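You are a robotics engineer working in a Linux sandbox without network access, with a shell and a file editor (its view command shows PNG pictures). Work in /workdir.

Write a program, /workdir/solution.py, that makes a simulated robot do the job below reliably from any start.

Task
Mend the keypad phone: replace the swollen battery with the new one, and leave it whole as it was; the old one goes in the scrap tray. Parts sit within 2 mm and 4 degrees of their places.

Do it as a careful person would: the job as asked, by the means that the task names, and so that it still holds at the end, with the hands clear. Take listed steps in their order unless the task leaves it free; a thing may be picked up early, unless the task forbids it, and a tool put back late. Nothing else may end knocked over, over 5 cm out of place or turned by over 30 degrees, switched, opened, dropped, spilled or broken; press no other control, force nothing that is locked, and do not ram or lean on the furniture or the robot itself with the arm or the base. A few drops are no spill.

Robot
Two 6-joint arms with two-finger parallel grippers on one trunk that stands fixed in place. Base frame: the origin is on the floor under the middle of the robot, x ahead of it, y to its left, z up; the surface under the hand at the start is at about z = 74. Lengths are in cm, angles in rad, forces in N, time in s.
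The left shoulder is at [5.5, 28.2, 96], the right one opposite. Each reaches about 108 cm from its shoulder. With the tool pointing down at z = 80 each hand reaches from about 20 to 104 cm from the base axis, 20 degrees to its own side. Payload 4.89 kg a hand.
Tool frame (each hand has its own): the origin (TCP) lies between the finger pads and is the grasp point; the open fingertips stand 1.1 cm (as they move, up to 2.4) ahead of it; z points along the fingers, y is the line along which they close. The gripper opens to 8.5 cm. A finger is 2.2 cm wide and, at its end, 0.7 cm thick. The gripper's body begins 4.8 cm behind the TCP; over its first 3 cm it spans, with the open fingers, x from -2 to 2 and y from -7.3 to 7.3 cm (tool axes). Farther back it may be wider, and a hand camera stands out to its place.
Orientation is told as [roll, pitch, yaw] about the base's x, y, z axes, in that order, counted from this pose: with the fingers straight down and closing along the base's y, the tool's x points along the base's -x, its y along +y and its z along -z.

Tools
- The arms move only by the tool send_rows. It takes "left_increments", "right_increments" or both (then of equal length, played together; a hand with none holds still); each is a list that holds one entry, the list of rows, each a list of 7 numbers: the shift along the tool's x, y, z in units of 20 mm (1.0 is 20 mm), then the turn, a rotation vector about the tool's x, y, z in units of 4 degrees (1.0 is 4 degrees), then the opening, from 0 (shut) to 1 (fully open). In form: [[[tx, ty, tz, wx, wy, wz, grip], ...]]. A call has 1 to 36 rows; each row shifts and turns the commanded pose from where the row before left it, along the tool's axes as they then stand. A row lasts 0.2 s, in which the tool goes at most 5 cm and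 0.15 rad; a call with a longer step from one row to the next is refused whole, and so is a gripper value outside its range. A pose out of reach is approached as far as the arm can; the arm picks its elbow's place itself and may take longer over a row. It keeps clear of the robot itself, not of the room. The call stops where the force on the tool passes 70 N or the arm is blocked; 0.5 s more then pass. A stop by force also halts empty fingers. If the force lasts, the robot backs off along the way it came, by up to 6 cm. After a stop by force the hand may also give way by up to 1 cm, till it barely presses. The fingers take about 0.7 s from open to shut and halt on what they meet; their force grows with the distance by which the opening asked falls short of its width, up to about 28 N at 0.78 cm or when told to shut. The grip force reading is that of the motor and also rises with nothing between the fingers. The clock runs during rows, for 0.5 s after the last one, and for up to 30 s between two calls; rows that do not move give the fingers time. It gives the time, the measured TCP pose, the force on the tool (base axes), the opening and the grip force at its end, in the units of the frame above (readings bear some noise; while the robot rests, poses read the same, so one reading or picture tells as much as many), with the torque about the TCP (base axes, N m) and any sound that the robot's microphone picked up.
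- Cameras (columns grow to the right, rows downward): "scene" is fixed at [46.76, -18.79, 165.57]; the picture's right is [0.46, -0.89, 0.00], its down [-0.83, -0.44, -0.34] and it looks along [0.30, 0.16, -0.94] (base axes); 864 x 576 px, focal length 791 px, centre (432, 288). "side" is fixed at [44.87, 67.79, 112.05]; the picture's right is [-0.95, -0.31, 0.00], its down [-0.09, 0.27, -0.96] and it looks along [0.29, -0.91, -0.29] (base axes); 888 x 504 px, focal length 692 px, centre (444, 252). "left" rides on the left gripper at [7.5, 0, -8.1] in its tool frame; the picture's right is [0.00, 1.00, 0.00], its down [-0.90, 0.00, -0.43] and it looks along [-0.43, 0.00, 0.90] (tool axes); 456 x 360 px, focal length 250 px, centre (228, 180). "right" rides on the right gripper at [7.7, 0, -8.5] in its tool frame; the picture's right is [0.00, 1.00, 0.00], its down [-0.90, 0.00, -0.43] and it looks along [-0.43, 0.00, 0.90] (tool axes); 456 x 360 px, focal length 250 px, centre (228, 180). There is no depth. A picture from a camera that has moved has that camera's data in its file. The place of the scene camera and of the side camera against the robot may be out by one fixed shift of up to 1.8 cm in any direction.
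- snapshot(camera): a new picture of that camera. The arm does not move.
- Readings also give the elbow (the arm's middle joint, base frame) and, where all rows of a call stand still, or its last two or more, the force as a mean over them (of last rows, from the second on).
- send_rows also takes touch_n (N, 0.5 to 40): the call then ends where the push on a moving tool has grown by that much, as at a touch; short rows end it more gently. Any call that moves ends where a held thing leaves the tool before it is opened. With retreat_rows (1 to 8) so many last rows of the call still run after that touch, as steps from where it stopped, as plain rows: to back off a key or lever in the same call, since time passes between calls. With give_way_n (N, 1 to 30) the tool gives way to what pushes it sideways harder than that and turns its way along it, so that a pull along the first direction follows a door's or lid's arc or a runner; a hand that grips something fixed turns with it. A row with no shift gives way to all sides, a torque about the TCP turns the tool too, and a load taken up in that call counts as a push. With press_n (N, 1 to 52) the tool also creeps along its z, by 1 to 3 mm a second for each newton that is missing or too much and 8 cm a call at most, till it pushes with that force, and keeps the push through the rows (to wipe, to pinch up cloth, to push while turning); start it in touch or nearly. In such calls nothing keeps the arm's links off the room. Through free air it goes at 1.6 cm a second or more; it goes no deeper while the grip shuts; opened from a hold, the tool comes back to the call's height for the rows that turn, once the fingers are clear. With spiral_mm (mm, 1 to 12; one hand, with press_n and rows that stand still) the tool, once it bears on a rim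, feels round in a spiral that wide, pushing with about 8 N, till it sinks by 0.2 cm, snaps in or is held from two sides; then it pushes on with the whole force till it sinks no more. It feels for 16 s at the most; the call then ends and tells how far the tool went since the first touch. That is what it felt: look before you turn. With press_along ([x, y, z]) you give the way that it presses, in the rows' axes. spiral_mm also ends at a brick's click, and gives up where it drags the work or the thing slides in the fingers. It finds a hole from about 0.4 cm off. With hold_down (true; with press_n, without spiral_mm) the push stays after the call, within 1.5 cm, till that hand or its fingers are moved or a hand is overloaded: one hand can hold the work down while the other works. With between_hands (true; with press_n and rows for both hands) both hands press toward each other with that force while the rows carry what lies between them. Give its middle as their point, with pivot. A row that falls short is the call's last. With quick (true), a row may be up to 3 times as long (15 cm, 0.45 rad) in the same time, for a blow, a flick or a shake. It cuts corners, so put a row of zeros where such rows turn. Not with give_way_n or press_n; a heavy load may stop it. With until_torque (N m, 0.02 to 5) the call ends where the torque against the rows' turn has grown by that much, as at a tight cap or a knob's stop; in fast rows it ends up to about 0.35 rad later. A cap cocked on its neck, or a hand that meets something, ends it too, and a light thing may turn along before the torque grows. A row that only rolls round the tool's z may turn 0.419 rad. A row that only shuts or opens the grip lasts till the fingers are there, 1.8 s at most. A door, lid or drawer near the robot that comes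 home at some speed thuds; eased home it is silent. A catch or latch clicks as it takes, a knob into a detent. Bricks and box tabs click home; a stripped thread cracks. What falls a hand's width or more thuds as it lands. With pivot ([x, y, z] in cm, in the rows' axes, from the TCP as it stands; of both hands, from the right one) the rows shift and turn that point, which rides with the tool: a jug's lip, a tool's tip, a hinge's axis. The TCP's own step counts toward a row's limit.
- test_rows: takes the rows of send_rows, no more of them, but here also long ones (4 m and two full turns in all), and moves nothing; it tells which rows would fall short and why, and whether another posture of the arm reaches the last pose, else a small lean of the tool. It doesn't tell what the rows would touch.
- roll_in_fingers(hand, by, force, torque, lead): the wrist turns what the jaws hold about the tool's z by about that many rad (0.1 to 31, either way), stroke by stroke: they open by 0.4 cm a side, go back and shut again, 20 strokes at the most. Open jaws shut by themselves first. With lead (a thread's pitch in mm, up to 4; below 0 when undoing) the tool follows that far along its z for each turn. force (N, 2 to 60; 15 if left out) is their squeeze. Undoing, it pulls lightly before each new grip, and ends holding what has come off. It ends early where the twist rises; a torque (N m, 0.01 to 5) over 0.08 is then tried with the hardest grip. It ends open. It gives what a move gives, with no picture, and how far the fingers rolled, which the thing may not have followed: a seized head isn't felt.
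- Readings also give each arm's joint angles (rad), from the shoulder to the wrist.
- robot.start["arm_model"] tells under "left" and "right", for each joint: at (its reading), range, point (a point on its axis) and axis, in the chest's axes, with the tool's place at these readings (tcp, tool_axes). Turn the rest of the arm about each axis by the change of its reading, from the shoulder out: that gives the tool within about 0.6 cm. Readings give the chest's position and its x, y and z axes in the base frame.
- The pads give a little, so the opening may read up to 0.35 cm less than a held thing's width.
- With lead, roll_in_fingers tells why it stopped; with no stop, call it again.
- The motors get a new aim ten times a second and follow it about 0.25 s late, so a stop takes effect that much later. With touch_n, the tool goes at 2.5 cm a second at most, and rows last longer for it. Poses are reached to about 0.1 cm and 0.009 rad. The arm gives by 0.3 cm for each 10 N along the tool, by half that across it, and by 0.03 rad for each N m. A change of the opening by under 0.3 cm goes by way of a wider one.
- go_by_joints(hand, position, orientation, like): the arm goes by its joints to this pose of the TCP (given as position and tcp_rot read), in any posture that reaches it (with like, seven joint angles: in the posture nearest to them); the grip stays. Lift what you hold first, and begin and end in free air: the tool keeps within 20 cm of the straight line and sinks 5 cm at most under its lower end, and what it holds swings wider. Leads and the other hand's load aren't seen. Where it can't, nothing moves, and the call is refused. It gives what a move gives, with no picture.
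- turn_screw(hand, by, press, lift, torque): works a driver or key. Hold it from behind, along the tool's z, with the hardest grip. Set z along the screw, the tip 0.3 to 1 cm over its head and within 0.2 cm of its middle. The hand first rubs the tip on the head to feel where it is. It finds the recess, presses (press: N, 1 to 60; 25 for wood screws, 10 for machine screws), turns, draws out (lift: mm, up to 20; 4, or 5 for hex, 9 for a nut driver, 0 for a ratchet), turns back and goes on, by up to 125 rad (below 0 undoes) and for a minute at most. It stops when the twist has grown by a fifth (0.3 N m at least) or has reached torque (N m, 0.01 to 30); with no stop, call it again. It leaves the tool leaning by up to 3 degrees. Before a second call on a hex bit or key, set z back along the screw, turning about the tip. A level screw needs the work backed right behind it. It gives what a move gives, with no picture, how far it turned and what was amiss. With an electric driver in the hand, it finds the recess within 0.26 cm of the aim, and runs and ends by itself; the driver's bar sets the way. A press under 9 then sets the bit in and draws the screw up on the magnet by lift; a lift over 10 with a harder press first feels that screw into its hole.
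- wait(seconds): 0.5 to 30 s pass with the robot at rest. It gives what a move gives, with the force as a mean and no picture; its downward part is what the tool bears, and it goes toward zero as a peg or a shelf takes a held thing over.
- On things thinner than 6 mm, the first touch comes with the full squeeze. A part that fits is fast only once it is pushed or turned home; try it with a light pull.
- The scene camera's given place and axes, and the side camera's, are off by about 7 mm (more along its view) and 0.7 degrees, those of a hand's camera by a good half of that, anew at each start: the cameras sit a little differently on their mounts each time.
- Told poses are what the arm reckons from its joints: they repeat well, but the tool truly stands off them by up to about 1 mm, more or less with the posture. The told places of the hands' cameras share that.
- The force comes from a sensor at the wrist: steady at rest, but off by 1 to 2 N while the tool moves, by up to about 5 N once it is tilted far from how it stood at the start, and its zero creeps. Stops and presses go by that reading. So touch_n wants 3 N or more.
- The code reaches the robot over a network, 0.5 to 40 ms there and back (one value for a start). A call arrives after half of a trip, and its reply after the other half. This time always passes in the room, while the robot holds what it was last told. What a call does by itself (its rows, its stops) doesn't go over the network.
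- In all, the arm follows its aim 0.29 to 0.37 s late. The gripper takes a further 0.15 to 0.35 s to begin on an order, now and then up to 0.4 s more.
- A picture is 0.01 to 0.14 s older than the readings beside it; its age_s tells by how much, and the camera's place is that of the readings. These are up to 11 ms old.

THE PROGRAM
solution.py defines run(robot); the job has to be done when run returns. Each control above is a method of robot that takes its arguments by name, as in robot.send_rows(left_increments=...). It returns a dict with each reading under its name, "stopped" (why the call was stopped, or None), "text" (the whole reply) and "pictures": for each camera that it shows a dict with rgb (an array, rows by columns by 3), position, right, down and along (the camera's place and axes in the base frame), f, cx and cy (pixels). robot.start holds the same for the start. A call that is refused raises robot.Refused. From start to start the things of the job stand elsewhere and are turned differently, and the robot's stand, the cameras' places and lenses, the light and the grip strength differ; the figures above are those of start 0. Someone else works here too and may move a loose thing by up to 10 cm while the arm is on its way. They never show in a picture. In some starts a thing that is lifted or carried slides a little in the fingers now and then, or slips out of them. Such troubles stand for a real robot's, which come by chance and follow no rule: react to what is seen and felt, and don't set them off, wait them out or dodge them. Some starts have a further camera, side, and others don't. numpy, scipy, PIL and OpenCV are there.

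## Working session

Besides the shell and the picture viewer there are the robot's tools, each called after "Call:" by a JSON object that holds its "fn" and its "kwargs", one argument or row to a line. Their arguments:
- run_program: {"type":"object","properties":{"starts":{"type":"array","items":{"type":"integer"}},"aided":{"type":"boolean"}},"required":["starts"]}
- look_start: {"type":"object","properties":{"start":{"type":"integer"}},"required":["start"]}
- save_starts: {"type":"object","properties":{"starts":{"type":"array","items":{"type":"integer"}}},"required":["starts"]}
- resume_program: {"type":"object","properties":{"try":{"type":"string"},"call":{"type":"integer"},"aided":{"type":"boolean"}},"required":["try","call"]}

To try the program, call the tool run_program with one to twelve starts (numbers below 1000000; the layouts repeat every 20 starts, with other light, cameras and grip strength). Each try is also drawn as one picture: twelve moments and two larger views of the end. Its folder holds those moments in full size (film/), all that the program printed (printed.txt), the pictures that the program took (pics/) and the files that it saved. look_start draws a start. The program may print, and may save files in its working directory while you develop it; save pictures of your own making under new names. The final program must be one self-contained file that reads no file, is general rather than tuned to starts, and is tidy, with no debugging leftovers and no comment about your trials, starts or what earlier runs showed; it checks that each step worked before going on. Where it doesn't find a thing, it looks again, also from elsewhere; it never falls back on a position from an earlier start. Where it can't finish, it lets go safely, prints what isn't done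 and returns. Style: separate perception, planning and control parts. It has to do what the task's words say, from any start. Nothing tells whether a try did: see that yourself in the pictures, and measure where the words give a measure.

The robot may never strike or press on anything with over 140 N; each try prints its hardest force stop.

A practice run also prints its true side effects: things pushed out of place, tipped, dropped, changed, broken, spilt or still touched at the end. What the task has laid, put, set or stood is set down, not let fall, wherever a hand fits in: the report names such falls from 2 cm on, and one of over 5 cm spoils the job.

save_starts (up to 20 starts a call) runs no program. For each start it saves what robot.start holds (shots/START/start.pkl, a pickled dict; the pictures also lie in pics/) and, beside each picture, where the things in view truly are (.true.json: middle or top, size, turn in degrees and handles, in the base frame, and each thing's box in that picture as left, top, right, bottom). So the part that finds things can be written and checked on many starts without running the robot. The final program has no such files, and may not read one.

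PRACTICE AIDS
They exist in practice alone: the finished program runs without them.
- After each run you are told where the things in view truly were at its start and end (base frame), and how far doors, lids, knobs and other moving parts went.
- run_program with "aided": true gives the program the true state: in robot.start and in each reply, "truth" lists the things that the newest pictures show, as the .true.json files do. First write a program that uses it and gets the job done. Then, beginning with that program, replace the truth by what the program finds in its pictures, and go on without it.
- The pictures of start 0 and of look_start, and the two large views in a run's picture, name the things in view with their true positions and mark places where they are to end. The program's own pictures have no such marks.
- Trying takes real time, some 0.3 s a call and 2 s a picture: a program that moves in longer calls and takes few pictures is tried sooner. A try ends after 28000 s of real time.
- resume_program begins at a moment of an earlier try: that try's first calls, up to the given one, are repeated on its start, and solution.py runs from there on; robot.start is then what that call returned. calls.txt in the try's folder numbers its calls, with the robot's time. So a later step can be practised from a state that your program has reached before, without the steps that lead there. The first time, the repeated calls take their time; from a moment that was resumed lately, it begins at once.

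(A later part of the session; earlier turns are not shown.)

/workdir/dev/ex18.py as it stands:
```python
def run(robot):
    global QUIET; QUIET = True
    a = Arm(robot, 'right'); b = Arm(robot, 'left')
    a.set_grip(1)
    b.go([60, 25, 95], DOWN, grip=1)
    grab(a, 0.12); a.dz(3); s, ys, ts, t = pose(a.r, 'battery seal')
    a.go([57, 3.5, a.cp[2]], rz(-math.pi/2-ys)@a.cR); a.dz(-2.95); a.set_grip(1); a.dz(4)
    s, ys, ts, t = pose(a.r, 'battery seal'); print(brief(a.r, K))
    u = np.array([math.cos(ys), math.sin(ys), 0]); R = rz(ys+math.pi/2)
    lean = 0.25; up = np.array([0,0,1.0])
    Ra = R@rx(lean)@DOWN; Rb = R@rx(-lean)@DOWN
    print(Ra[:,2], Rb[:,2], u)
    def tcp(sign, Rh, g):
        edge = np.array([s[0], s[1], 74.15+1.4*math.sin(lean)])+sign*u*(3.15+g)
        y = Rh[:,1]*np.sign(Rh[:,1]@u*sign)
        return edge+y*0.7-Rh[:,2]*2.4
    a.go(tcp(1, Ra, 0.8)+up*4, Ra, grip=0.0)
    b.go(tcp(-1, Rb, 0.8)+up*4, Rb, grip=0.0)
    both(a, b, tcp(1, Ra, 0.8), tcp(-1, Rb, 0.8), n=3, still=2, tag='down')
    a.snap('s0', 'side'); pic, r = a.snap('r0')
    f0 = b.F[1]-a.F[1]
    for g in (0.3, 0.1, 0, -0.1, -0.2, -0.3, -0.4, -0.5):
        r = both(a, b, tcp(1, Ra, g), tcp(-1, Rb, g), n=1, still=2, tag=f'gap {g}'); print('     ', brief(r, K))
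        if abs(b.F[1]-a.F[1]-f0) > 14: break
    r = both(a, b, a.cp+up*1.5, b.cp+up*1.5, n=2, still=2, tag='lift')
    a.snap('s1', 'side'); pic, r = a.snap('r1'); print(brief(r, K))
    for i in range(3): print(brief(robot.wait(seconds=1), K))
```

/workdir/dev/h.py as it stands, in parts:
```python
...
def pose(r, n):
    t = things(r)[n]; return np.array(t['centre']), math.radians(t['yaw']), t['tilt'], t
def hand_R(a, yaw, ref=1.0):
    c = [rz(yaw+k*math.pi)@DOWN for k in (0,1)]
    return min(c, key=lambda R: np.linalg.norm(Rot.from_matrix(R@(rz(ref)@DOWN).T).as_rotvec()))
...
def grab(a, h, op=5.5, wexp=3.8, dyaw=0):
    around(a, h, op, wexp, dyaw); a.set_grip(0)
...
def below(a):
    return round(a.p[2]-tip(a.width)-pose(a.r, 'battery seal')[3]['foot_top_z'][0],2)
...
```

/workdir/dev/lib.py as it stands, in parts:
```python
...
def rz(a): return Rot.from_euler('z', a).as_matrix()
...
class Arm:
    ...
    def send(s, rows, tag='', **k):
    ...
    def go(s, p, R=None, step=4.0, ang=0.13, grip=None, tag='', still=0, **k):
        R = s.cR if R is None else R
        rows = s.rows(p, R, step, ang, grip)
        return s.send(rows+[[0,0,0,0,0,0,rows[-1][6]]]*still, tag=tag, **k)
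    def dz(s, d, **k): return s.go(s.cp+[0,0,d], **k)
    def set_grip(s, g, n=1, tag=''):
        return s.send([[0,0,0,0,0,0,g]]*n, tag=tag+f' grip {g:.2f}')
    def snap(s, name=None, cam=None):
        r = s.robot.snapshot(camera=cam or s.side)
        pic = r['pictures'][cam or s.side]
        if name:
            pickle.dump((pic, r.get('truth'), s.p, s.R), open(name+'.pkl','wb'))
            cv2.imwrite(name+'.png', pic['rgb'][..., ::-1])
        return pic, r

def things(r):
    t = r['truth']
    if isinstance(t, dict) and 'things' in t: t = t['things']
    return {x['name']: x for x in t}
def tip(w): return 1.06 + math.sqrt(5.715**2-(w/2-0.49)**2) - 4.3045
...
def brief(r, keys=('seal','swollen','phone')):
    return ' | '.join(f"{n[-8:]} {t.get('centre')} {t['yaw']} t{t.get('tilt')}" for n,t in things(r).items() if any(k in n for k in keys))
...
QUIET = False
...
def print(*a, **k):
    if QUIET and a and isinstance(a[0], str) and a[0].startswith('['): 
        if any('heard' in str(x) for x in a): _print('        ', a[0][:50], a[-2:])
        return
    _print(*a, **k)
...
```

View /workdir/view/m.png

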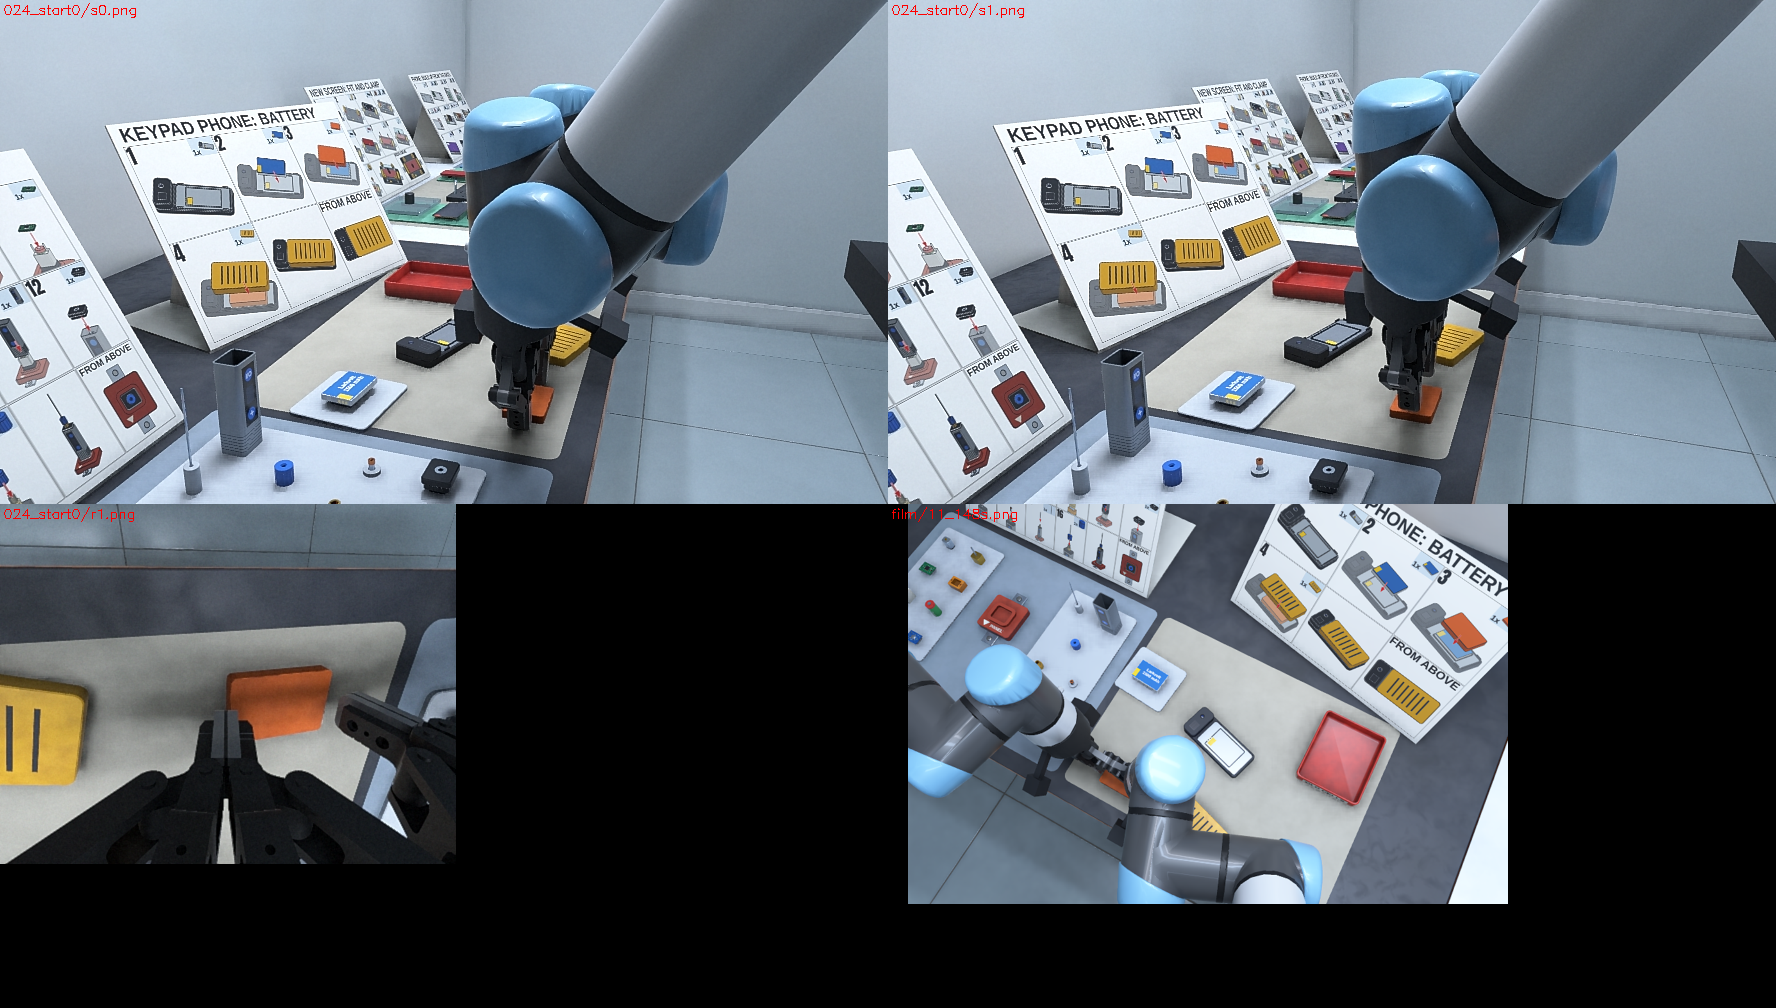

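```bash
cd /workdir && sed -i 's/lean = 0.25/lean = 0.34/; s/74.15+1.4/74.12+1.4/' dev/ex18.py && cat dev/lib.py dev/h.py dev/ex18.py > solution.py
```

```text
(no output)
```

Call:
{"fn": "resume_program", "kwargs": {
  "try": "018_start0",
  "call": 87,
  "aided": true
}}

```text
start 0: the program ran to its end; ended at 150 s after 29 calls; force stops 0; side effects: none; picture: runs/025_start0/film.png
truly, at the start (base frame, cm): keypad phone middle [70.4, -7.8, 75.0], turned -107.0 degrees; new battery middle [75.0, 8.5, 75.6], turned -95.0 degrees; yellow back cover middle [70.0, -9.2, 75.5], turned -107.0 degrees; scrap top [77.5, -27.0, 74.4], turned -90.0 degrees; winding rod middle [80.6, 26.9, 79.2], turned -90.0 degrees; chuck body middle [67.5, 27.0, 75.4], turned -90.0 degrees; ball bearing middle [61.2, 27.0, 75.5], turned -90.0 degrees; tool housing middle [80.5, 20.0, 79.0], turned -90.0 degrees; collet middle [67.5, 20.0, 75.1], turned -90.0 degrees; knurled chuck nut middle [74.0, 23.5, 75.3], turned -90.0 degrees; nose piece middle [61.2, 20.0, 75.6], turned -90.0 degrees; grey parts board middle [71.0, 23.5, 75.4], turned -90.0 degrees; battery board middle [75.0, 8.5, 74.6], turned -95.0 degrees; scrap tray middle [77.5, -27.0, 75.2], turned -90.0 degrees; gearbox middle [80.5, 50.0, 76.6], turned -90.0 degrees; leaflet middle [98.4, 38.5, 87.3], turned -90.0 degrees
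truly, at the end (base frame, cm): keypad phone middle [70.2, -7.8, 75.0], turned -107.0 degrees; new battery middle [75.0, 8.5, 75.6], turned -95.0 degrees; battery seal middle [57.0, 3.5, 74.4], turned -90.0 degrees; yellow back cover middle [56.0, -11.9, 74.5], turned -107.0 degrees; swollen battery middle [57.1, 3.6, 74.3], turned -92.0 degrees; scrap top [77.5, -27.0, 74.4], turned -90.0 degrees; nose piece middle [61.2, 20.0, 75.6], turned -90.0 degrees; collet middle [67.5, 20.0, 75.1], turned -90.0 degrees; battery board middle [75.0, 8.5, 74.6], turned -95.0 degrees; grey parts board middle [71.0, 23.5, 75.4], turned -90.0 degrees; chuck body middle [67.5, 27.0, 75.4], turned -90.0 degrees; knurled chuck nut middle [74.0, 23.5, 75.3], turned -90.0 degrees; tool housing middle [80.5, 20.0, 79.0], turned -90.0 degrees; winding rod middle [80.6, 26.9, 79.2], turned -90.0 degrees; scrap tray middle [77.5, -27.0, 75.2], turned -90.0 degrees
ery seal [57.0, 3.5, 74.4] -90.0 t0
[ 0.    0.33 -0.94] [ 0.   -0.33 -0.94] [ 0. -1.  0.]
down r e=[ 0.04 -0.01 -0.05] F=[-0.73  0.29  0.32] w=0.0 gf=22.3 | l e=[-0.02 -0.04 -0.03] F=[ 2.14  0.92 -1.07] w=0.0 gf=22.7 | 
gap 0.3 r e=[ 0.02  0.   -0.03] F=[-0.62  0.14  0.1 ] w=0.0 gf=22.9 | l e=[ 0.02 -0.01 -0.02] F=[ 1.77  1.38 -1.35] w=0.0 gf=22.6 | 
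      ery seal [57.0, 3.5, 74.4] -90.0 t0
gap 0.1 r e=[ 0.03  0.02 -0.06] F=[-0.53 -0.06 -0.09] w=0.0 gf=23.0 | l e=[ 0.01 -0.04 -0.04] F=[ 1.9   1.18 -1.26] w=0.0 gf=21.9 | 
      ery seal [57.0, 3.5, 74.4] -90.0 t0
gap 0 r e=[-0.03  0.   -0.03] F=[-0.62  0.06  0.2 ] w=0.0 gf=22.8 | l e=[ 0.03 -0.02 -0.02] F=[ 1.76  1.25 -1.17] w=0.0 gf=23.3 | 
      ery seal [57.0, 3.5, 74.4] -90.0 t0
gap -0.1 r e=[ 0.01  0.03 -0.03] F=[-0.71  0.45 -0.05] w=0.0 gf=22.4 | l e=[-0.05  0.02 -0.01] F=[ 1.87  1.24 -1.12] w=0.0 gf=22.9 | 
      ery seal [57.0, 3.5, 74.4] -90.0 t0
gap -0.2 r e=[-0.02  0.01 -0.04] F=[-0.64  0.09  0.06] w=0.0 gf=22.9 | l e=[-0.03  0.03  0.  ] F=[ 1.69  1.76 -1.08] w=0.0 gf=22.5 | 
      ery seal [57.0, 3.5, 74.4] -90.0 t0
gap -0.3 r e=[ 0.05 -0.01 -0.03] F=[-0.75 -0.23  0.33] w=0.0 gf=22.2 | l e=[-0.04 -0.    0.  ] F=[ 1.94  2.03 -1.02] w=0.0 gf=22.9 | 
      ery seal [57.0, 3.5, 74.4] -90.0 t0
gap -0.4 r e=[ 0.   -0.03 -0.04] F=[-0.23 -0.29  0.24] w=0.0 gf=22.7 | l e=[0.01 0.03 0.  ] F=[ 1.92  2.22 -0.95] w=0.0 gf=22.6 | 
      ery seal [57.0, 3.5, 74.4] -90.0 t0
gap -0.5 r e=[ 0.03 -0.09 -0.03] F=[-0.96 -3.07  0.51] w=0.0 gf=23.1 | l e=[-0.01  0.1   0.  ] F=[ 2.1   4.65 -1.08] w=0.0 gf=22.7 | 
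      ery seal [57.0, 3.5, 74.4] -90.0 t0
lift r e=[ 0.05  0.   -0.03] F=[-0.67 -0.5  -0.2 ] w=0.0 gf=22.6 | l e=[ 0.   -0.01 -0.06] F=[ 1.6   1.92 -1.44] w=0.0 gf=22.4 | 
ery seal [57.0, 3.5, 74.7] -90.0 t5 |  battery [57.1, 3.6, 74.3] -92.0 t0
ery seal [57.0, 3.5, 74.4] -90.0 t0 |  battery [57.1, 3.6, 74.3] -92.0 t0
ery seal [57.0, 3.5, 74.4] -90.0 t0 |  battery [57.1, 3.6, 74.3] -92.0 t0
ery seal [57.0, 3.5, 74.4] -90.0 t0 |  battery [57.1, 3.6, 74.3] -92.0 t0
```

```bash
cd /workdir && cat >> dev/h.py <<'EOF'
def path(a, pts, grip, **k):
    "one row to each point"
    rows = []; p = a.cp
    for q in pts:
        rows.append([*map(float, a.cR.T@(q-p)/2), 0,0,0, grip]); p = q
    return a.send(rows, **k)
def rel(a):
    c, yc, _, _ = pose(a.r, 'yellow back cover'); M = rz(yc).T; out = ''
    for n in ('battery seal', 'swollen battery'):
        if n in things(a.r):
            s, ys, ts, t = pose(a.r, n); d = M@(s-c)
            out += f" {n[-7:]} ({d[0]:.1f},{d[1]:.1f}) z{s[2]} y{(math.degrees(ys-yc))%180-90:.0f} t{ts} |"
    return out+f' cover {c} {math.degrees(yc):.0f}'
EOF
cat > dev/ex19.py <<'EOF'
def run(robot):
    global QUIET; QUIET = True
    a = Arm(robot, 'right'); up = np.array([0,0,1.])
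    a.set_grip(1)
    grab(a, 0.15); a.dz(3)
    s, ys, ts, t = pose(a.r, 'battery seal'); c, yc, _, _ = pose(a.r, 'yellow back cover')
    u = np.array([math.cos(yc), math.sin(yc), 0])
    q = c-u*2.4
    a.go([q[0], q[1], a.cp[2]], rz(yc-ys-math.pi/2)@a.cR); a.dz(-1.95); a.set_grip(1); a.dz(3)
    print(rel(a))
    first = True
    for rep in range(5):
      for w, lift in ((6.1, 0.9), (6.05, 1.1), (6.15, 1.0), (6.0, 1.0)):
        s, ys, ts, t = pose(a.r, 'battery seal'); c, yc, _, _ = pose(a.r, 'yellow back cover')
        u = np.array([math.cos(yc), math.sin(yc), 0]); R = hand_R(a, yc)
        k = (s-c)@u; q = c+u*k; sg = -np.sign(k)
        a.go([q[0], q[1], 80], R, grip=7.5/8.5)
        a.go([q[0], q[1], 74.15+tip(6.1)], R, step=2)
        a.set_grip(w/8.5); L = (a.width, a.gf); p = a.cp.copy()
        path(a, [p+up*lift, p+up*lift+sg*u*2.4, p+up*lift+sg*u*4.8, p+sg*u*4.8], w/8.5)
        L2 = (a.width, a.gf)
        a.set_grip(7.5/8.5); a.dz(4)
        if 'swollen battery' not in things(a.r): a.r = a.snap()[1]
        print(w, lift, L, L2, rel(a))
        if 'swollen battery' not in things(a.r): continue
        s, ys, ts, t = pose(a.r, 'battery seal'); b, yb, tb, _ = pose(a.r, 'swollen battery')
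        if ts > 12 or tb > 3 or s[2] < 75.3: print('BAD'); return
        if np.linalg.norm((s-b)[:2]) < 0.5 and ts < 2 and s[2] < 75.6: continue
        # put the seal back over the battery, held by its sides
        R = hand_R(a, ys+math.pi/2)
        a.go([s[0], s[1], 80], R, grip=7.5/8.5); a.go([s[0], s[1], 75.12+(0.6 if s[2] > 75.6 else 0)+2.4], step=2); a.set_grip(0); a.dz(3)
        a.go([57, 3, a.cp[2]]); s, ys, ts, t = pose(a.r, 'battery seal'); m = f'   end grip {a.width} tilt {ts} below {below(a)}'
        a.dz(74.08-t['foot_top_z'][0]); a.set_grip(1); a.dz(3)
        s, ys, ts, t = pose(a.r, 'battery seal')
        if ts > 3 or s[2] > 74.6: print(m, 'BAD park', brief(a.r, K)); return
        R = hand_R(a, ys, -0.3)
        a.go([s[0], s[1], 79], R, grip=5.5/8.5); a.go([s[0], s[1], 74.12+2.4], step=2); a.set_grip(0); a.dz(3)
        s, ys, ts, t = pose(a.r, 'battery seal'); b, yb, tb, _ = pose(a.r, 'swollen battery')
        m += f' | side grip {a.width} tilt {ts} below {below(a)}'
        d = (yb-ys+math.pi/2)%math.pi-math.pi/2
        a.go(a.cp+[b[0]-s[0], b[1]-s[1], 0], rz(d)@a.cR)
        s, ys, ts, t = pose(a.r, 'battery seal')
        a.go(a.cp+[b[0]-s[0], b[1]-s[1], 75.67-t['foot_top_z'][0]], step=1)
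        a.set_grip(1); a.dz(2)
        print(m, '| seated', rel(a))
        s, ys, ts, t = pose(a.r, 'battery seal')
        if ts > 2 or s[2] > 75.6: print('BAD seat'); return
EOF
cat dev/lib.py dev/h.py dev/ex19.py > solution.py
```

```text
(no output)
```

Call:
{"fn": "resume_program", "kwargs": {
  "try": "018_start0",
  "call": 87,
  "aided": true
}}

```text
start 0: the program ran to its end; ended at 144 s after 24 calls; force stops 0; side effects: kp seal is still touched; picture: runs/026_start0/film.png
truly, at the start (base frame, cm): keypad phone middle [70.4, -7.8, 75.0], turned -107.0 degrees; new battery middle [75.0, 8.5, 75.6], turned -95.0 degrees; yellow back cover middle [70.0, -9.2, 75.5], turned -107.0 degrees; scrap top [77.5, -27.0, 74.4], turned -90.0 degrees; winding rod middle [80.6, 26.9, 79.2], turned -90.0 degrees; chuck body middle [67.5, 27.0, 75.4], turned -90.0 degrees; ball bearing middle [61.2, 27.0, 75.5], turned -90.0 degrees; tool housing middle [80.5, 20.0, 79.0], turned -90.0 degrees; collet middle [67.5, 20.0, 75.1], turned -90.0 degrees; knurled chuck nut middle [74.0, 23.5, 75.3], turned -90.0 degrees; nose piece middle [61.2, 20.0, 75.6], turned -90.0 degrees; grey parts board middle [71.0, 23.5, 75.4], turned -90.0 degrees; battery board middle [75.0, 8.5, 74.6], turned -95.0 degrees; scrap tray middle [77.5, -27.0, 75.2], turned -90.0 degrees; gearbox middle [80.5, 50.0, 76.6], turned -90.0 degrees; leaflet middle [98.4, 38.5, 87.3], turned -90.0 degrees
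truly, at the end (base frame, cm): keypad phone middle [70.2, -7.8, 75.0], turned -107.0 degrees; new battery middle [75.0, 8.5, 75.6], turned -95.0 degrees; battery seal middle [60.9, -7.4, 79.6], turned 146.0 degrees; yellow back cover middle [55.0, -11.6, 74.5], turned -107.0 degrees; swollen battery middle [55.7, -10.4, 75.3], turned -179.0 degrees; scrap top [77.5, -27.0, 74.4], turned -90.0 degrees; tool housing middle [80.5, 20.0, 79.0], turned -90.0 degrees; battery board middle [75.0, 8.5, 74.6], turned -95.0 degrees; collet middle [67.5, 20.0, 75.1], turned -90.0 degrees; knurled chuck nut middle [74.0, 23.5, 75.3], turned -90.0 degrees; winding rod middle [80.6, 26.9, 79.2], turned -90.0 degrees; nose piece middle [61.2, 20.0, 75.6], turned -90.0 degrees; grey parts board middle [71.0, 23.5, 75.4], turned -90.0 degrees; chuck body middle [67.5, 27.0, 75.4], turned -90.0 degrees; ball bearing middle [61.2, 27.0, 75.5], turned -90.0 degrees; scrap tray middle [77.5, -27.0, 75.2], turned -90.0 degrees
 ry seal (-2.4,-0.0) z75.5 y0 t0 | cover [ 56.  -11.9  74.5] -107
6.1 0.9 (6.16, 1.1) (6.16, 0.6)  ry seal (2.3,-0.0) z75.5 y0 t0 | battery (-2.4,-0.0) z75.4 y0 t0 | cover [ 56.  -11.9  74.5] -107
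   end grip 0.0 tilt 26 below 3.32 BAD park ery seal [60.9, -7.4, 79.6] 146.0 t84 |  battery [55.7, -10.4, 75.3] -179.0 t0
```

```bash
cd /workdir && cat > dev/ex19.py <<'EOF'
def run(robot):
    global QUIET; QUIET = True
    a = Arm(robot, 'right'); up = np.array([0,0,1.])
    a.set_grip(1)
    grab(a, 0.15); a.dz(3)
    s, ys, ts, t = pose(a.r, 'battery seal'); c, yc, _, _ = pose(a.r, 'yellow back cover')
    u = np.array([math.cos(yc), math.sin(yc), 0])
    q = c-u*2.7
    a.go([q[0], q[1], a.cp[2]], rz(yc-ys-math.pi/2)@a.cR); a.dz(-1.95); a.set_grip(1); a.dz(3)
    print(rel(a))
    for rep in range(5):
      for w, lift in ((6.1, 0.9), (6.05, 1.1), (6.15, 1.0), (6.0, 1.0)):
        s, ys, ts, t = pose(a.r, 'battery seal'); c, yc, _, _ = pose(a.r, 'yellow back cover')
        u = np.array([math.cos(yc), math.sin(yc), 0]); R = hand_R(a, yc)
        k = (s-c)@u; q = c+u*k; sg = -np.sign(k)
        a.go([q[0], q[1], 80], R, grip=7.5/8.5)
        a.go([q[0], q[1], 74.15+tip(6.1)], R, step=2)
        a.set_grip(w/8.5); L = (a.width, a.gf); p = a.cp.copy()
        path(a, [p+up*lift, p+up*lift+sg*u*2.7, p+up*lift+sg*u*5.4, p+sg*u*5.4], w/8.5)
        L2 = (a.width, a.gf)
        a.set_grip(7.5/8.5); a.dz(4)
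        if 'swollen battery' not in things(a.r): a.r = a.snap()[1]
        print(w, lift, L, L2, rel(a))
        if 'swollen battery' not in things(a.r): continue
        s, ys, ts, t = pose(a.r, 'battery seal'); b, yb, tb, _ = pose(a.r, 'swollen battery')
        if ts > 3 or tb > 3 or s[2] < 75.3 or s[2] > 75.6: print('BAD'); return
        if np.linalg.norm((s-b)[:2]) < 0.5: continue
        R = hand_R(a, ys, -0.3)
        a.go([s[0], s[1], 80], R, grip=5.0/8.5); a.go([s[0], s[1], 75.1+2.4], step=2); a.set_grip(0); a.dz(1.5)
        s, ys, ts, t = pose(a.r, 'battery seal'); b, yb, tb, _ = pose(a.r, 'swollen battery')
        m = f'    side grip {a.width} tilt {ts} below {below(a)}'
        d = (yb-ys+math.pi/2)%math.pi-math.pi/2
        a.go(a.cp+[b[0]-s[0], b[1]-s[1], 0], rz(d)@a.cR)
        s, ys, ts, t = pose(a.r, 'battery seal')
        a.go(a.cp+[b[0]-s[0], b[1]-s[1], 75.67-t['foot_top_z'][0]], step=1)
        a.set_grip(1); a.dz(2)
        print(m, '| seated', rel(a))
        s, ys, ts, t = pose(a.r, 'battery seal')
        if ts > 2 or s[2] > 75.6: print('BAD seat'); return
EOF
cat dev/lib.py dev/h.py dev/ex19.py > solution.py
```

```text
(no output)
```

Call:
{"fn": "resume_program", "kwargs": {
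  "try": "018_start0",
  "call": 87,
  "aided": true
}}

```text
start 0: the program ran to its end; ended at 141 s after 23 calls; force stops 0; side effects: none; picture: runs/027_start0/film.png
truly, at the start (base frame, cm): keypad phone middle [70.4, -7.8, 75.0], turned -107.0 degrees; new battery middle [75.0, 8.5, 75.6], turned -95.0 degrees; yellow back cover middle [70.0, -9.2, 75.5], turned -107.0 degrees; scrap top [77.5, -27.0, 74.4], turned -90.0 degrees; winding rod middle [80.6, 26.9, 79.2], turned -90.0 degrees; chuck body middle [67.5, 27.0, 75.4], turned -90.0 degrees; ball bearing middle [61.2, 27.0, 75.5], turned -90.0 degrees; tool housing middle [80.5, 20.0, 79.0], turned -90.0 degrees; collet middle [67.5, 20.0, 75.1], turned -90.0 degrees; knurled chuck nut middle [74.0, 23.5, 75.3], turned -90.0 degrees; nose piece middle [61.2, 20.0, 75.6], turned -90.0 degrees; grey parts board middle [71.0, 23.5, 75.4], turned -90.0 degrees; battery board middle [75.0, 8.5, 74.6], turned -95.0 degrees; scrap tray middle [77.5, -27.0, 75.2], turned -90.0 degrees; gearbox middle [80.5, 50.0, 76.6], turned -90.0 degrees; leaflet middle [98.4, 38.5, 87.3], turned -90.0 degrees
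truly, at the end (base frame, cm): keypad phone middle [70.2, -7.8, 75.0], turned -107.0 degrees; new battery middle [75.0, 8.5, 75.6], turned -95.0 degrees; battery seal middle [54.8, -15.6, 75.0], turned 163.0 degrees; yellow back cover middle [56.0, -11.9, 74.5], turned -107.0 degrees; swollen battery middle [56.3, -10.7, 75.4], turned 163.0 degrees; scrap top [77.5, -27.0, 74.4], turned -90.0 degrees; tool housing middle [80.5, 20.0, 79.0], turned -90.0 degrees; battery board middle [75.0, 8.5, 74.6], turned -95.0 degrees; collet middle [67.5, 20.0, 75.1], turned -90.0 degrees; knurled chuck nut middle [74.0, 23.5, 75.3], turned -90.0 degrees; winding rod middle [80.6, 26.9, 79.2], turned -90.0 degrees; nose piece middle [61.2, 20.0, 75.6], turned -90.0 degrees; grey parts board middle [71.0, 23.5, 75.4], turned -90.0 degrees; chuck body middle [67.5, 27.0, 75.4], turned -90.0 degrees; scrap tray middle [77.5, -27.0, 75.2], turned -90.0 degrees; ball bearing middle [61.2, 27.0, 75.5], turned -90.0 degrees
 ry seal (-2.7,0.0) z75.5 y0 t1 | cover [ 56.  -11.9  74.5] -107
6.1 0.9 (6.26, 4.9) (6.12, 0.6)  ry seal (-1.5,-0.0) z75.5 y0 t0 | cover [ 56.  -11.9  74.5] -107
6.05 1.1 (6.16, 0.9) (6.23, 2.8)  ry seal (3.9,-0.1) z75.0 y0 t14 | battery (-1.2,-0.1) z75.4 y0 t0 | cover [ 56.  -11.9  74.5] -107
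BAD
```

```bash
cd /workdir && cat > dev/ex19.py <<'EOF'
def on_cover(a, k=-2.5):
    s, ys, ts, t = pose(a.r, 'battery seal')
    R = hand_R(a, ys, -0.3 if s[2] > 75 else 1.0)
    a.go([s[0], s[1], 80], R, grip=5.5/8.5); a.go([s[0], s[1], t['foot_top_z'][0]+0.15+tip(3.8)], step=2); a.set_grip(0); a.dz(2)
    s, ys, ts, t = pose(a.r, 'battery seal'); c, yc, _, _ = pose(a.r, 'yellow back cover')
    u = np.array([math.cos(yc), math.sin(yc), 0]); q = c+u*k
    d = (yc+math.pi/2-ys+math.pi/2-0.1)%math.pi-math.pi/2+0.1
    if d > 1: d -= math.pi
    a.go([q[0], q[1], a.cp[2]], rz(d)@a.cR); s, ys, ts, t = pose(a.r, 'battery seal')
    a.go(a.cp+[q[0]-s[0], q[1]-s[1], 75.08-t['foot_top_z'][0]]); a.set_grip(1); a.dz(3)
def run(robot):
    global QUIET; QUIET = True
    a = Arm(robot, 'right'); up = np.array([0,0,1.])
    a.set_grip(1)
    on_cover(a); print(rel(a))
    for rep in range(5):
      for w, lift in ((6.1, 1.0), (6.05, 1.3), (6.15, 1.3), (6.0, 1.0), (5.95, 1.3)):
        s, ys, ts, t = pose(a.r, 'battery seal'); c, yc, _, _ = pose(a.r, 'yellow back cover')
        u = np.array([math.cos(yc), math.sin(yc), 0]); R = hand_R(a, yc)
        k = (s-c)@u
        if k > -2.2 or k < -3:
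            on_cover(a); s, ys, ts, t = pose(a.r, 'battery seal'); k = (s-c)@u
        q = c+u*k; D = 2.8-k
        a.go([q[0], q[1], 80], R, grip=7.5/8.5)
        a.go([q[0], q[1], 74.15+tip(6.1)], R, step=2)
        a.set_grip(w/8.5); L = (a.width, a.gf); p = a.cp.copy()
        path(a, [p+up*lift, p+up*lift+u*D/2, p+up*lift+u*D, p+u*D], w/8.5)
        L2 = (a.width, a.gf)
        a.set_grip(7.5/8.5); a.dz(4)
        if 'swollen battery' not in things(a.r): a.r = a.snap()[1]
        print(w, lift, L, L2, rel(a))
        if 'swollen battery' not in things(a.r): continue
        s, ys, ts, t = pose(a.r, 'battery seal'); b, yb, tb, _ = pose(a.r, 'swollen battery')
        if np.linalg.norm((s-b)[:2]) < 0.5 and ts < 3: continue
        if ts > 12 or tb > 3 or s[2] < 75.3 or s[2] > 76.2: print('BAD'); return
        if ts > 2 or (s-b)@u < 5.0:
            print('   partly: pushing on')
            q = c+u*((s-c)@u)
            a.go([q[0], q[1], 74.15+tip(6.1)], step=2); a.set_grip(6.1/8.5); a.go(a.cp+u*(2.8-(s-c)@u), step=2); a.set_grip(7.5/8.5); a.dz(4)
            print('   ', rel(a)); s, ys, ts, t = pose(a.r, 'battery seal'); b, yb, tb, _ = pose(a.r, 'swollen battery')
            if ts > 2 or (s-b)@u < 4.9: print('BAD'); return
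        R = hand_R(a, ys, -0.3)
        a.go([s[0], s[1], 80], R, grip=4.8/8.5); a.go([s[0], s[1], 75.1+2.4], step=2); a.set_grip(0); a.dz(1.5)
        s, ys, ts, t = pose(a.r, 'battery seal'); b, yb, tb, _ = pose(a.r, 'swollen battery')
        m = f'    side grip {a.width} tilt {ts} below {below(a)}'
        d = (yb-ys+math.pi/2)%math.pi-math.pi/2
        a.go(a.cp+[b[0]-s[0], b[1]-s[1], 0], rz(d)@a.cR)
        s, ys, ts, t = pose(a.r, 'battery seal')
        a.go(a.cp+[b[0]-s[0], b[1]-s[1], 75.67-t['foot_top_z'][0]], step=1)
        a.set_grip(1); a.dz(2)
        print(m, '| seated', rel(a))
        s, ys, ts, t = pose(a.r, 'battery seal')
        if ts > 2 or s[2] > 75.6: print('BAD seat'); return
EOF
cat dev/lib.py dev/h.py dev/ex19.py > solution.py
```

```text
(no output)
```

Call:
{"fn": "resume_program", "kwargs": {
  "try": "018_start0",
  "call": 87,
  "aided": true
}}

```text
start 0: the program ran to its end; ended at 155 s after 30 calls; force stops 0; side effects: none; picture: runs/028_start0/film.png
truly, at the start (base frame, cm): keypad phone middle [70.4, -7.8, 75.0], turned -107.0 degrees; new battery middle [75.0, 8.5, 75.6], turned -95.0 degrees; yellow back cover middle [70.0, -9.2, 75.5], turned -107.0 degrees; scrap top [77.5, -27.0, 74.4], turned -90.0 degrees; winding rod middle [80.6, 26.9, 79.2], turned -90.0 degrees; chuck body middle [67.5, 27.0, 75.4], turned -90.0 degrees; ball bearing middle [61.2, 27.0, 75.5], turned -90.0 degrees; tool housing middle [80.5, 20.0, 79.0], turned -90.0 degrees; collet middle [67.5, 20.0, 75.1], turned -90.0 degrees; knurled chuck nut middle [74.0, 23.5, 75.3], turned -90.0 degrees; nose piece middle [61.2, 20.0, 75.6], turned -90.0 degrees; grey parts board middle [71.0, 23.5, 75.4], turned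 -90.0 degrees; battery board middle [75.0, 8.5, 74.6], turned -95.0 degrees; scrap tray middle [77.5, -27.0, 75.2], turned -90.0 degrees; gearbox middle [80.5, 50.0, 76.6], turned -90.0 degrees; leaflet middle [98.4, 38.5, 87.3], turned -90.0 degrees
truly, at the end (base frame, cm): keypad phone middle [70.2, -7.8, 75.0], turned -107.0 degrees; new battery middle [75.0, 8.5, 75.6], turned -95.0 degrees; battery seal middle [55.2, -14.9, 75.1], turned 162.0 degrees; yellow back cover middle [56.2, -12.0, 74.5], turned -108.0 degrees; swollen battery middle [56.9, -9.7, 75.4], turned 162.0 degrees; scrap top [77.5, -27.0, 74.4], turned -90.0 degrees; tool housing middle [80.5, 20.0, 79.0], turned -90.0 degrees; battery board middle [75.0, 8.5, 74.6], turned -95.0 degrees; collet middle [67.5, 20.0, 75.1], turned -90.0 degrees; knurled chuck nut middle [74.0, 23.5, 75.3], turned -90.0 degrees; winding rod middle [80.6, 26.9, 79.2], turned -90.0 degrees; nose piece middle [61.2, 20.0, 75.6], turned -90.0 degrees; grey parts board middle [71.0, 23.5, 75.4], turned -90.0 degrees; chuck body middle [67.5, 27.0, 75.4], turned -90.0 degrees; scrap tray middle [77.5, -27.0, 75.2], turned -90.0 degrees; ball bearing middle [61.2, 27.0, 75.5], turned -90.0 degrees
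 ry seal (-2.4,-0.0) z75.5 y0 t0 | cover [ 56.  -11.9  74.5] -107
6.1 1.0 (6.16, 0.8) (6.16, 0.1)  ry seal (2.6,0.0) z75.5 y1 t0 | battery (-2.5,-0.2) z75.4 y1 t0 | cover [ 56.1 -12.   74.5] -108
    side grip 2.12 tilt 0 below 0.02 | seated  ry seal (-2.5,-0.2) z75.5 y1 t0 | battery (-2.5,-0.2) z75.4 y1 t0 | cover [ 56.1 -12.   74.5] -108
6.05 1.3 (6.05, 0.2) (6.05, 0.3)  ry seal (3.1,-0.1) z75.1 y0 t11 | battery (-2.4,-0.0) z75.4 y0 t0 | cover [ 56.2 -12.   74.5] -108
BAD
```

```bash
cd /workdir && python3 - <<'EOF'
s=open('dev/ex19.py').read()
s=s.replace("def on_cover(a, k=-2.5)","def on_cover(a, k=-2.2)").replace("if k > -2.2 or k < -3:","if k > -1.9 or k < -2.6 or s[2] < 75:").replace("D = 2.8-k","D = 2.15-k").replace("(s-b)@u < 5.0","(s-b)@u < 3.9").replace("u*(2.8-(s-c)@u)","u*(2.2-(s-c)@u)").replace("(s-b)@u < 4.9","(s-b)@u < 3.9")
s=s.replace("""        R = hand_R(a, ys, -0.3)
        a.go([s[0], s[1], 80], R, grip=4.8/8.5)""","""        a.go([b[0], b[1], 80], grip=6.6/8.5); a.go([b[0], b[1], 75.12+tip(5.5)], step=2); a.set_grip(0); a.dz(2); wb = a.width
        a.go([57, 2, a.cp[2]]); a.dz(-2.95); a.set_grip(6.6/8.5); a.dz(4)
        R = hand_R(a, ys, -0.3)
        a.go([s[0], s[1], 80], R, grip=5.5/8.5)""").replace("75.67-t","74.67-t").replace("""if ts > 2 or s[2] > 75.6: print('BAD seat')""","""if ts > 2 or s[2] > 74.6: print('BAD seat')""").replace("m = f'    side grip","m = f'    bat {wb} side grip").replace("R = hand_R(a, ys, -0.3 if s[2] > 75 else 1.0)","R = hand_R(a, ys, 0.3)")
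s=s.replace("""    d = (yc+math.pi/2-ys+math.pi/2-0.1)%math.pi-math.pi/2+0.1
    if d > 1: d -= math.pi
""","""    d = (yc+math.pi/2-ys+math.pi/2+0.5)%math.pi-math.pi/2-0.5
""")
open('dev/ex19.py','w').write(s)
EOF
cat dev/lib.py dev/h.py dev/ex19.py > solution.py
```

```text
(no output)
```

Call:
{"fn": "resume_program", "kwargs": {
  "try": "018_start0",
  "call": 87,
  "aided": true
}}

```text
start 0: the program ran to its end; ended at 699 s after 422 calls; force stops 0; side effects: kp seal is still touched; picture: runs/029_start0/film.png
truly, at the start (base frame, cm): keypad phone middle [70.4, -7.8, 75.0], turned -107.0 degrees; new battery middle [75.0, 8.5, 75.6], turned -95.0 degrees; yellow back cover middle [70.0, -9.2, 75.5], turned -107.0 degrees; scrap top [77.5, -27.0, 74.4], turned -90.0 degrees; winding rod middle [80.6, 26.9, 79.2], turned -90.0 degrees; chuck body middle [67.5, 27.0, 75.4], turned -90.0 degrees; ball bearing middle [61.2, 27.0, 75.5], turned -90.0 degrees; tool housing middle [80.5, 20.0, 79.0], turned -90.0 degrees; collet middle [67.5, 20.0, 75.1], turned -90.0 degrees; knurled chuck nut middle [74.0, 23.5, 75.3], turned -90.0 degrees; nose piece middle [61.2, 20.0, 75.6], turned -90.0 degrees; grey parts board middle [71.0, 23.5, 75.4], turned -90.0 degrees; battery board middle [75.0, 8.5, 74.6], turned -95.0 degrees; scrap tray middle [77.5, -27.0, 75.2], turned -90.0 degrees; gearbox middle [80.5, 50.0, 76.6], turned -90.0 degrees; leaflet middle [98.4, 38.5, 87.3], turned -90.0 degrees
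truly, at the end (base frame, cm): keypad phone middle [70.2, -7.8, 75.0], turned -107.0 degrees; new battery middle [75.0, 8.5, 75.6], turned -95.0 degrees; battery seal middle [58.0, 5.0, 78.3], turned 164.0 degrees; yellow back cover middle [56.7, -12.9, 74.5], turned -106.0 degrees; swollen battery middle [57.1, 2.0, 74.3], turned 164.0 degrees; scrap top [77.5, -27.0, 74.4], turned -90.0 degrees; nose piece middle [61.2, 20.0, 75.6], turned -90.0 degrees; tool housing middle [80.5, 20.0, 79.0], turned -90.0 degrees; battery board middle [75.0, 8.5, 74.6], turned -95.0 degrees; collet middle [67.5, 20.0, 75.1], turned -90.0 degrees; knurled chuck nut middle [74.0, 23.5, 75.3], turned -90.0 degrees; winding rod middle [80.6, 26.9, 79.2], turned -90.0 degrees; grey parts board middle [71.0, 23.5, 75.4], turned -90.0 degrees; chuck body middle [67.5, 27.0, 75.4], turned -90.0 degrees; ball bearing middle [61.2, 27.0, 75.5], turned -90.0 degrees; scrap tray middle [77.5, -27.0, 75.2], turned -90.0 degrees
ver [ 56.2 -12.2  74.5] -107
    bat 5.62 side grip 2.09 tilt 0 below 0.14 | seated  ry seal (-13.9,-3.0) z74.4 y-1 t0 | battery (-13.9,-3.1) z74.3 y-1 t0 | cover [ 56.2 -12.2  74.5] -106
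6.05 1.3 (6.05, 0.6) (6.05, 0.6)  ry seal (2.2,0.0) z75.5 y0 t0 | battery (-2.2,-0.1) z75.4 y0 t0 | cover [ 56.2 -12.2  74.5] -106
    bat 5.62 side grip 2.09 tilt 0 below 0.18 | seated  ry seal (-14.1,-3.1) z74.4 y0 t0 | battery (-14.1,-3.2) z74.3 y0 t0 | cover [ 56.2 -12.4  74.5] -106
6.15 1.3 (6.16, 0.2) (6.16, 0.5)  ry seal (2.1,0.1) z75.5 y0 t0 | battery (-2.3,-0.0) z75.4 y0 t0 | cover [ 56.1 -12.4  74.5] -106
    bat 5.62 side grip 2.09 tilt 0 below 0.26 | seated  ry seal (-14.1,-3.0) z74.4 y0 t0 | battery (-14.1,-3.1) z74.3 y0 t0 | cover [ 56.1 -12.4  74.5] -106
6.0 1.0 (6.05, 0.7) (6.05, 0.4)  ry seal (2.2,0.0) z75.5 y0 t0 | battery (-2.2,-0.1) z75.4 y0 t0 | cover [ 56.1 -12.4  74.5] -106
    bat 5.62 side grip 2.09 tilt 0 below 0.27 | seated  ry seal (-14.3,-3.2) z74.4 y0 t0 | battery (-14.3,-3.3) z74.3 y0 t0 | cover [ 56.2 -12.5  74.5] -106
5.95 1.3 (6.01, 0.8) (5.98, 0.3)  ry seal (2.2,0.0) z75.5 y0 t0 | battery (-2.2,-0.0) z75.4 y0 t0 | cover [ 56.3 -12.5  74.5] -106
    bat 5.62 side grip 2.09 tilt 0 below 0.14 | seated  ry seal (-14.1,-3.3) z74.4 y0 t0 | battery (-14.1,-3.3) z74.3 y0 t0 | cover [ 56.4 -12.5  74.5] -106
6.1 1.0 (6.12, 1.0) (6.12, 0.3)  ry seal (2.1,-0.1) z75.5 y0 t0 | battery (-2.3,-0.0) z75.4 y0 t0 | cover [ 56.5 -12.6  74.5] -106
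    bat 5.62 side grip 2.12 tilt 0 below 0.18 | seated  ry seal (-14.1,-3.4) z74.4 y0 t0 | battery (-14.1,-3.4) z74.3 y0 t0 | cover [ 56.5 -12.5  74.5] -106
6.05 1.3 (6.05, 0.1) (6.05, 0.4)  ry seal (2.1,-0.0) z75.5 y0 t0 | battery (-2.3,-0.0) z75.4 y0 t0 | cover [ 56.5 -12.5  74.5] -106
    bat 5.62 side grip 2.09 tilt 0 below 0.38 | seated  ry seal (-14.4,-3.5) z74.4 y0 t0 | battery (-14.4,-3.5) z74.3 y0 t0 | cover [ 56.5 -12.8  74.5] -106
6.15 1.3 (6.23, 0.4) (6.23, 0.1)  ry seal (2.3,0.0) z75.5 y0 t0 | battery (-2.2,-0.0) z75.4 y0 t0 | cover [ 56.6 -12.8  74.5] -106
    bat 5.62 side grip 2.12 tilt 0 below 0.36 | seated  ry seal (-14.4,-3.6) z74.4 y0 t0 | battery (-14.4,-3.6) z74.3 y0 t0 | cover [ 56.6 -12.8  74.5] -106
6.0 1.0 (6.08, 0.4) (6.08, 0.7)  ry seal (2.2,0.0) z75.5 y1 t0 | battery (-2.2,-0.0) z75.4 y1 t0 | cover [ 56.7 -12.8  74.5] -107
    bat 5.62 side grip 2.27 tilt 0 below 0.54 | seated  ry seal (-17.6,-3.7) z78.3 y0 t4 | battery (-14.4,-3.7) z74.3 y0 t0 | cover [ 56.7 -12.9  74.5] -106
BAD seat
```

```bash
cd /workdir; cut -c1-150 runs/029_start0/printed.txt; tail -14 runs/029_start0/calls.txt
```

```text
 ry seal (-2.1,-0.0) z75.5 y0 t0 | cover [ 56.  -11.9  74.5] -107
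6.1 1.0 (6.12, 0.9) (6.12, 0.4)  ry seal (2.0,-0.1) z75.5 y0 t0 | battery (-2.2,-0.1) z75.4 y0 t0 | cover [ 56.1 -12.   74.5] -107
    bat 5.62 side grip 2.09 tilt 0 below 0.05 | seated  ry seal (-13.8,-3.1) z74.4 y0 t0 | battery (-13.8,-3.1) z74.3 y0 t0 | cover [ 56.  -12.   74.5
6.05 1.3 (6.08, 0.7) (6.05, 0.7)  ry seal (2.1,-0.1) z75.5 y0 t0 | battery (-2.3,-0.2) z75.4 y0 t0 | cover [ 56.1 -12.1  74.5] -107
    bat 5.62 side grip 2.12 tilt 0 below 0.08 | seated  ry seal (-13.9,-3.1) z74.4 y0 t0 | battery (-13.9,-3.2) z74.3 y0 t0 | cover [ 56.1 -12.2  74.5
6.15 1.3 (6.19, 0.6) (6.19, 0.5)  ry seal (2.2,-0.1) z75.5 y0 t0 | battery (-2.3,-0.2) z75.4 y0 t0 | cover [ 56.2 -12.2  74.5] -107
    bat 5.62 side grip 2.09 tilt 0 below 0.06 | seated  ry seal (-13.8,-3.3) z74.4 y0 t0 | battery (-13.8,-3.3) z74.3 y0 t0 | cover [ 56.1 -12.3  74.5
6.0 1.0 (6.05, 0.5) (6.01, 1.3)  ry seal (2.1,-0.1) z75.5 y1 t0 | battery (-2.3,-0.2) z75.4 y1 t0 | cover [ 56.3 -12.4  74.5] -108
    bat 5.62 side grip 2.12 tilt 0 below 0.15 | seated  ry seal (-13.8,-3.3) z74.4 y0 t0 | battery (-13.8,-3.4) z74.3 y0 t0 | cover [ 56.3 -12.3  74.5
5.95 1.3 (6.05, 0.8) (6.05, 0.5)  ry seal (2.1,0.1) z75.5 y0 t0 | battery (-2.2,0.2) z75.4 y0 t0 | cover [ 56.2 -12.3  74.5] -107
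    bat 5.62 side grip 2.09 tilt 0 below 0.08 | seated  ry seal (-13.7,-3.4) z74.4 y0 t0 | battery (-13.8,-3.4) z74.3 y0 t0 | cover [ 56.2 -12.2  74.5
6.1 1.0 (6.12, 0.2) (6.12, 0.3)  ry seal (2.2,0.0) z75.5 y0 t0 | battery (-2.2,-0.0) z75.4 y0 t0 | cover [ 56.2 -12.2  74.5] -107
    bat 5.62 side grip 2.09 tilt 0 below 0.14 | seated  ry seal (-13.9,-3.0) z74.4 y-1 t0 | battery (-13.9,-3.1) z74.3 y-1 t0 | cover [ 56.2 -12.2  74
6.05 1.3 (6.05, 0.6) (6.05, 0.6)  ry seal (2.2,0.0) z75.5 y0 t0 | battery (-2.2,-0.1) z75.4 y0 t0 | cover [ 56.2 -12.2  74.5] -106
    bat 5.62 side grip 2.09 tilt 0 below 0.18 | seated  ry seal (-14.1,-3.1) z74.4 y0 t0 | battery (-14.1,-3.2) z74.3 y0 t0 | cover [ 56.2 -12.4  74.5
6.15 1.3 (6.16, 0.2) (6.16, 0.5)  ry seal (2.1,0.1) z75.5 y0 t0 | battery (-2.3,-0.0) z75.4 y0 t0 | cover [ 56.1 -12.4  74.5] -106
    bat 5.62 side grip 2.09 tilt 0 below 0.26 | seated  ry seal (-14.1,-3.0) z74.4 y0 t0 | battery (-14.1,-3.1) z74.3 y0 t0 | cover [ 56.1 -12.4  74.5
6.0 1.0 (6.05, 0.7) (6.05, 0.4)  ry seal (2.2,0.0) z75.5 y0 t0 | battery (-2.2,-0.1) z75.4 y0 t0 | cover [ 56.1 -12.4  74.5] -106
    bat 5.62 side grip 2.09 tilt 0 below 0.27 | seated  ry seal (-14.3,-3.2) z74.4 y0 t0 | battery (-14.3,-3.3) z74.3 y0 t0 | cover [ 56.2 -12.5  74.5
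5.95 1.3 (6.01, 0.8) (5.98, 0.3)  ry seal (2.2,0.0) z75.5 y0 t0 | battery (-2.2,-0.0) z75.4 y0 t0 | cover [ 56.3 -12.5  74.5] -106
    bat 5.62 side grip 2.09 tilt 0 below 0.14 | seated  ry seal (-14.1,-3.3) z74.4 y0 t0 | battery (-14.1,-3.3) z74.3 y0 t0 | cover [ 56.4 -12.5  74.5
6.1 1.0 (6.12, 1.0) (6.12, 0.3)  ry seal (2.1,-0.1) z75.5 y0 t0 | battery (-2.3,-0.0) z75.4 y0 t0 | cover [ 56.5 -12.6  74.5] -106
    bat 5.62 side grip 2.12 tilt 0 below 0.18 | seated  ry seal (-14.1,-3.4) z74.4 y0 t0 | battery (-14.1,-3.4) z74.3 y0 t0 | cover [ 56.5 -12.5  74.5
6.05 1.3 (6.05, 0.1) (6.05, 0.4)  ry seal (2.1,-0.0) z75.5 y0 t0 | battery (-2.3,-0.0) z75.4 y0 t0 | cover [ 56.5 -12.5  74.5] -106
    bat 5.62 side grip 2.09 tilt 0 below 0.38 | seated  ry seal (-14.4,-3.5) z74.4 y0 t0 | battery (-14.4,-3.5) z74.3 y0 t0 | cover [ 56.5 -12.8  74.5
6.15 1.3 (6.23, 0.4) (6.23, 0.1)  ry seal (2.3,0.0) z75.5 y0 t0 | battery (-2.2,-0.0) z75.4 y0 t0 | cover [ 56.6 -12.8  74.5] -106
    bat 5.62 side grip 2.12 tilt 0 below 0.36 | seated  ry seal (-14.4,-3.6) z74.4 y0 t0 | battery (-14.4,-3.6) z74.3 y0 t0 | cover [ 56.6 -12.8  74.5
6.0 1.0 (6.08, 0.4) (6.08, 0.7)  ry seal (2.2,0.0) z75.5 y1 t0 | battery (-2.2,-0.0) z75.4 y1 t0 | cover [ 56.7 -12.8  74.5] -107
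    bat 5.62 side grip 2.27 tilt 0 below 0.54 | seated  ry seal (-17.6,-3.7) z78.3 y0 t4 | battery (-14.4,-3.7) z74.3 y0 t0 | cover [ 56.7 -12.9  74.5
BAD seat
496 681.0 s send_rows
497 681.8 s send_rows
498 683.2 s send_rows
499 684.1 s send_rows
500 685.3 s send_rows
501 686.1 s send_rows
502 689.4 s send_rows
503 690.4 s send_rows
504 692.6 s send_rows
505 693.4 s send_rows
506 695.0 s send_rows
507 696.1 s send_rows
508 698.5 s send_rows
509 699.3 s send_rows
```

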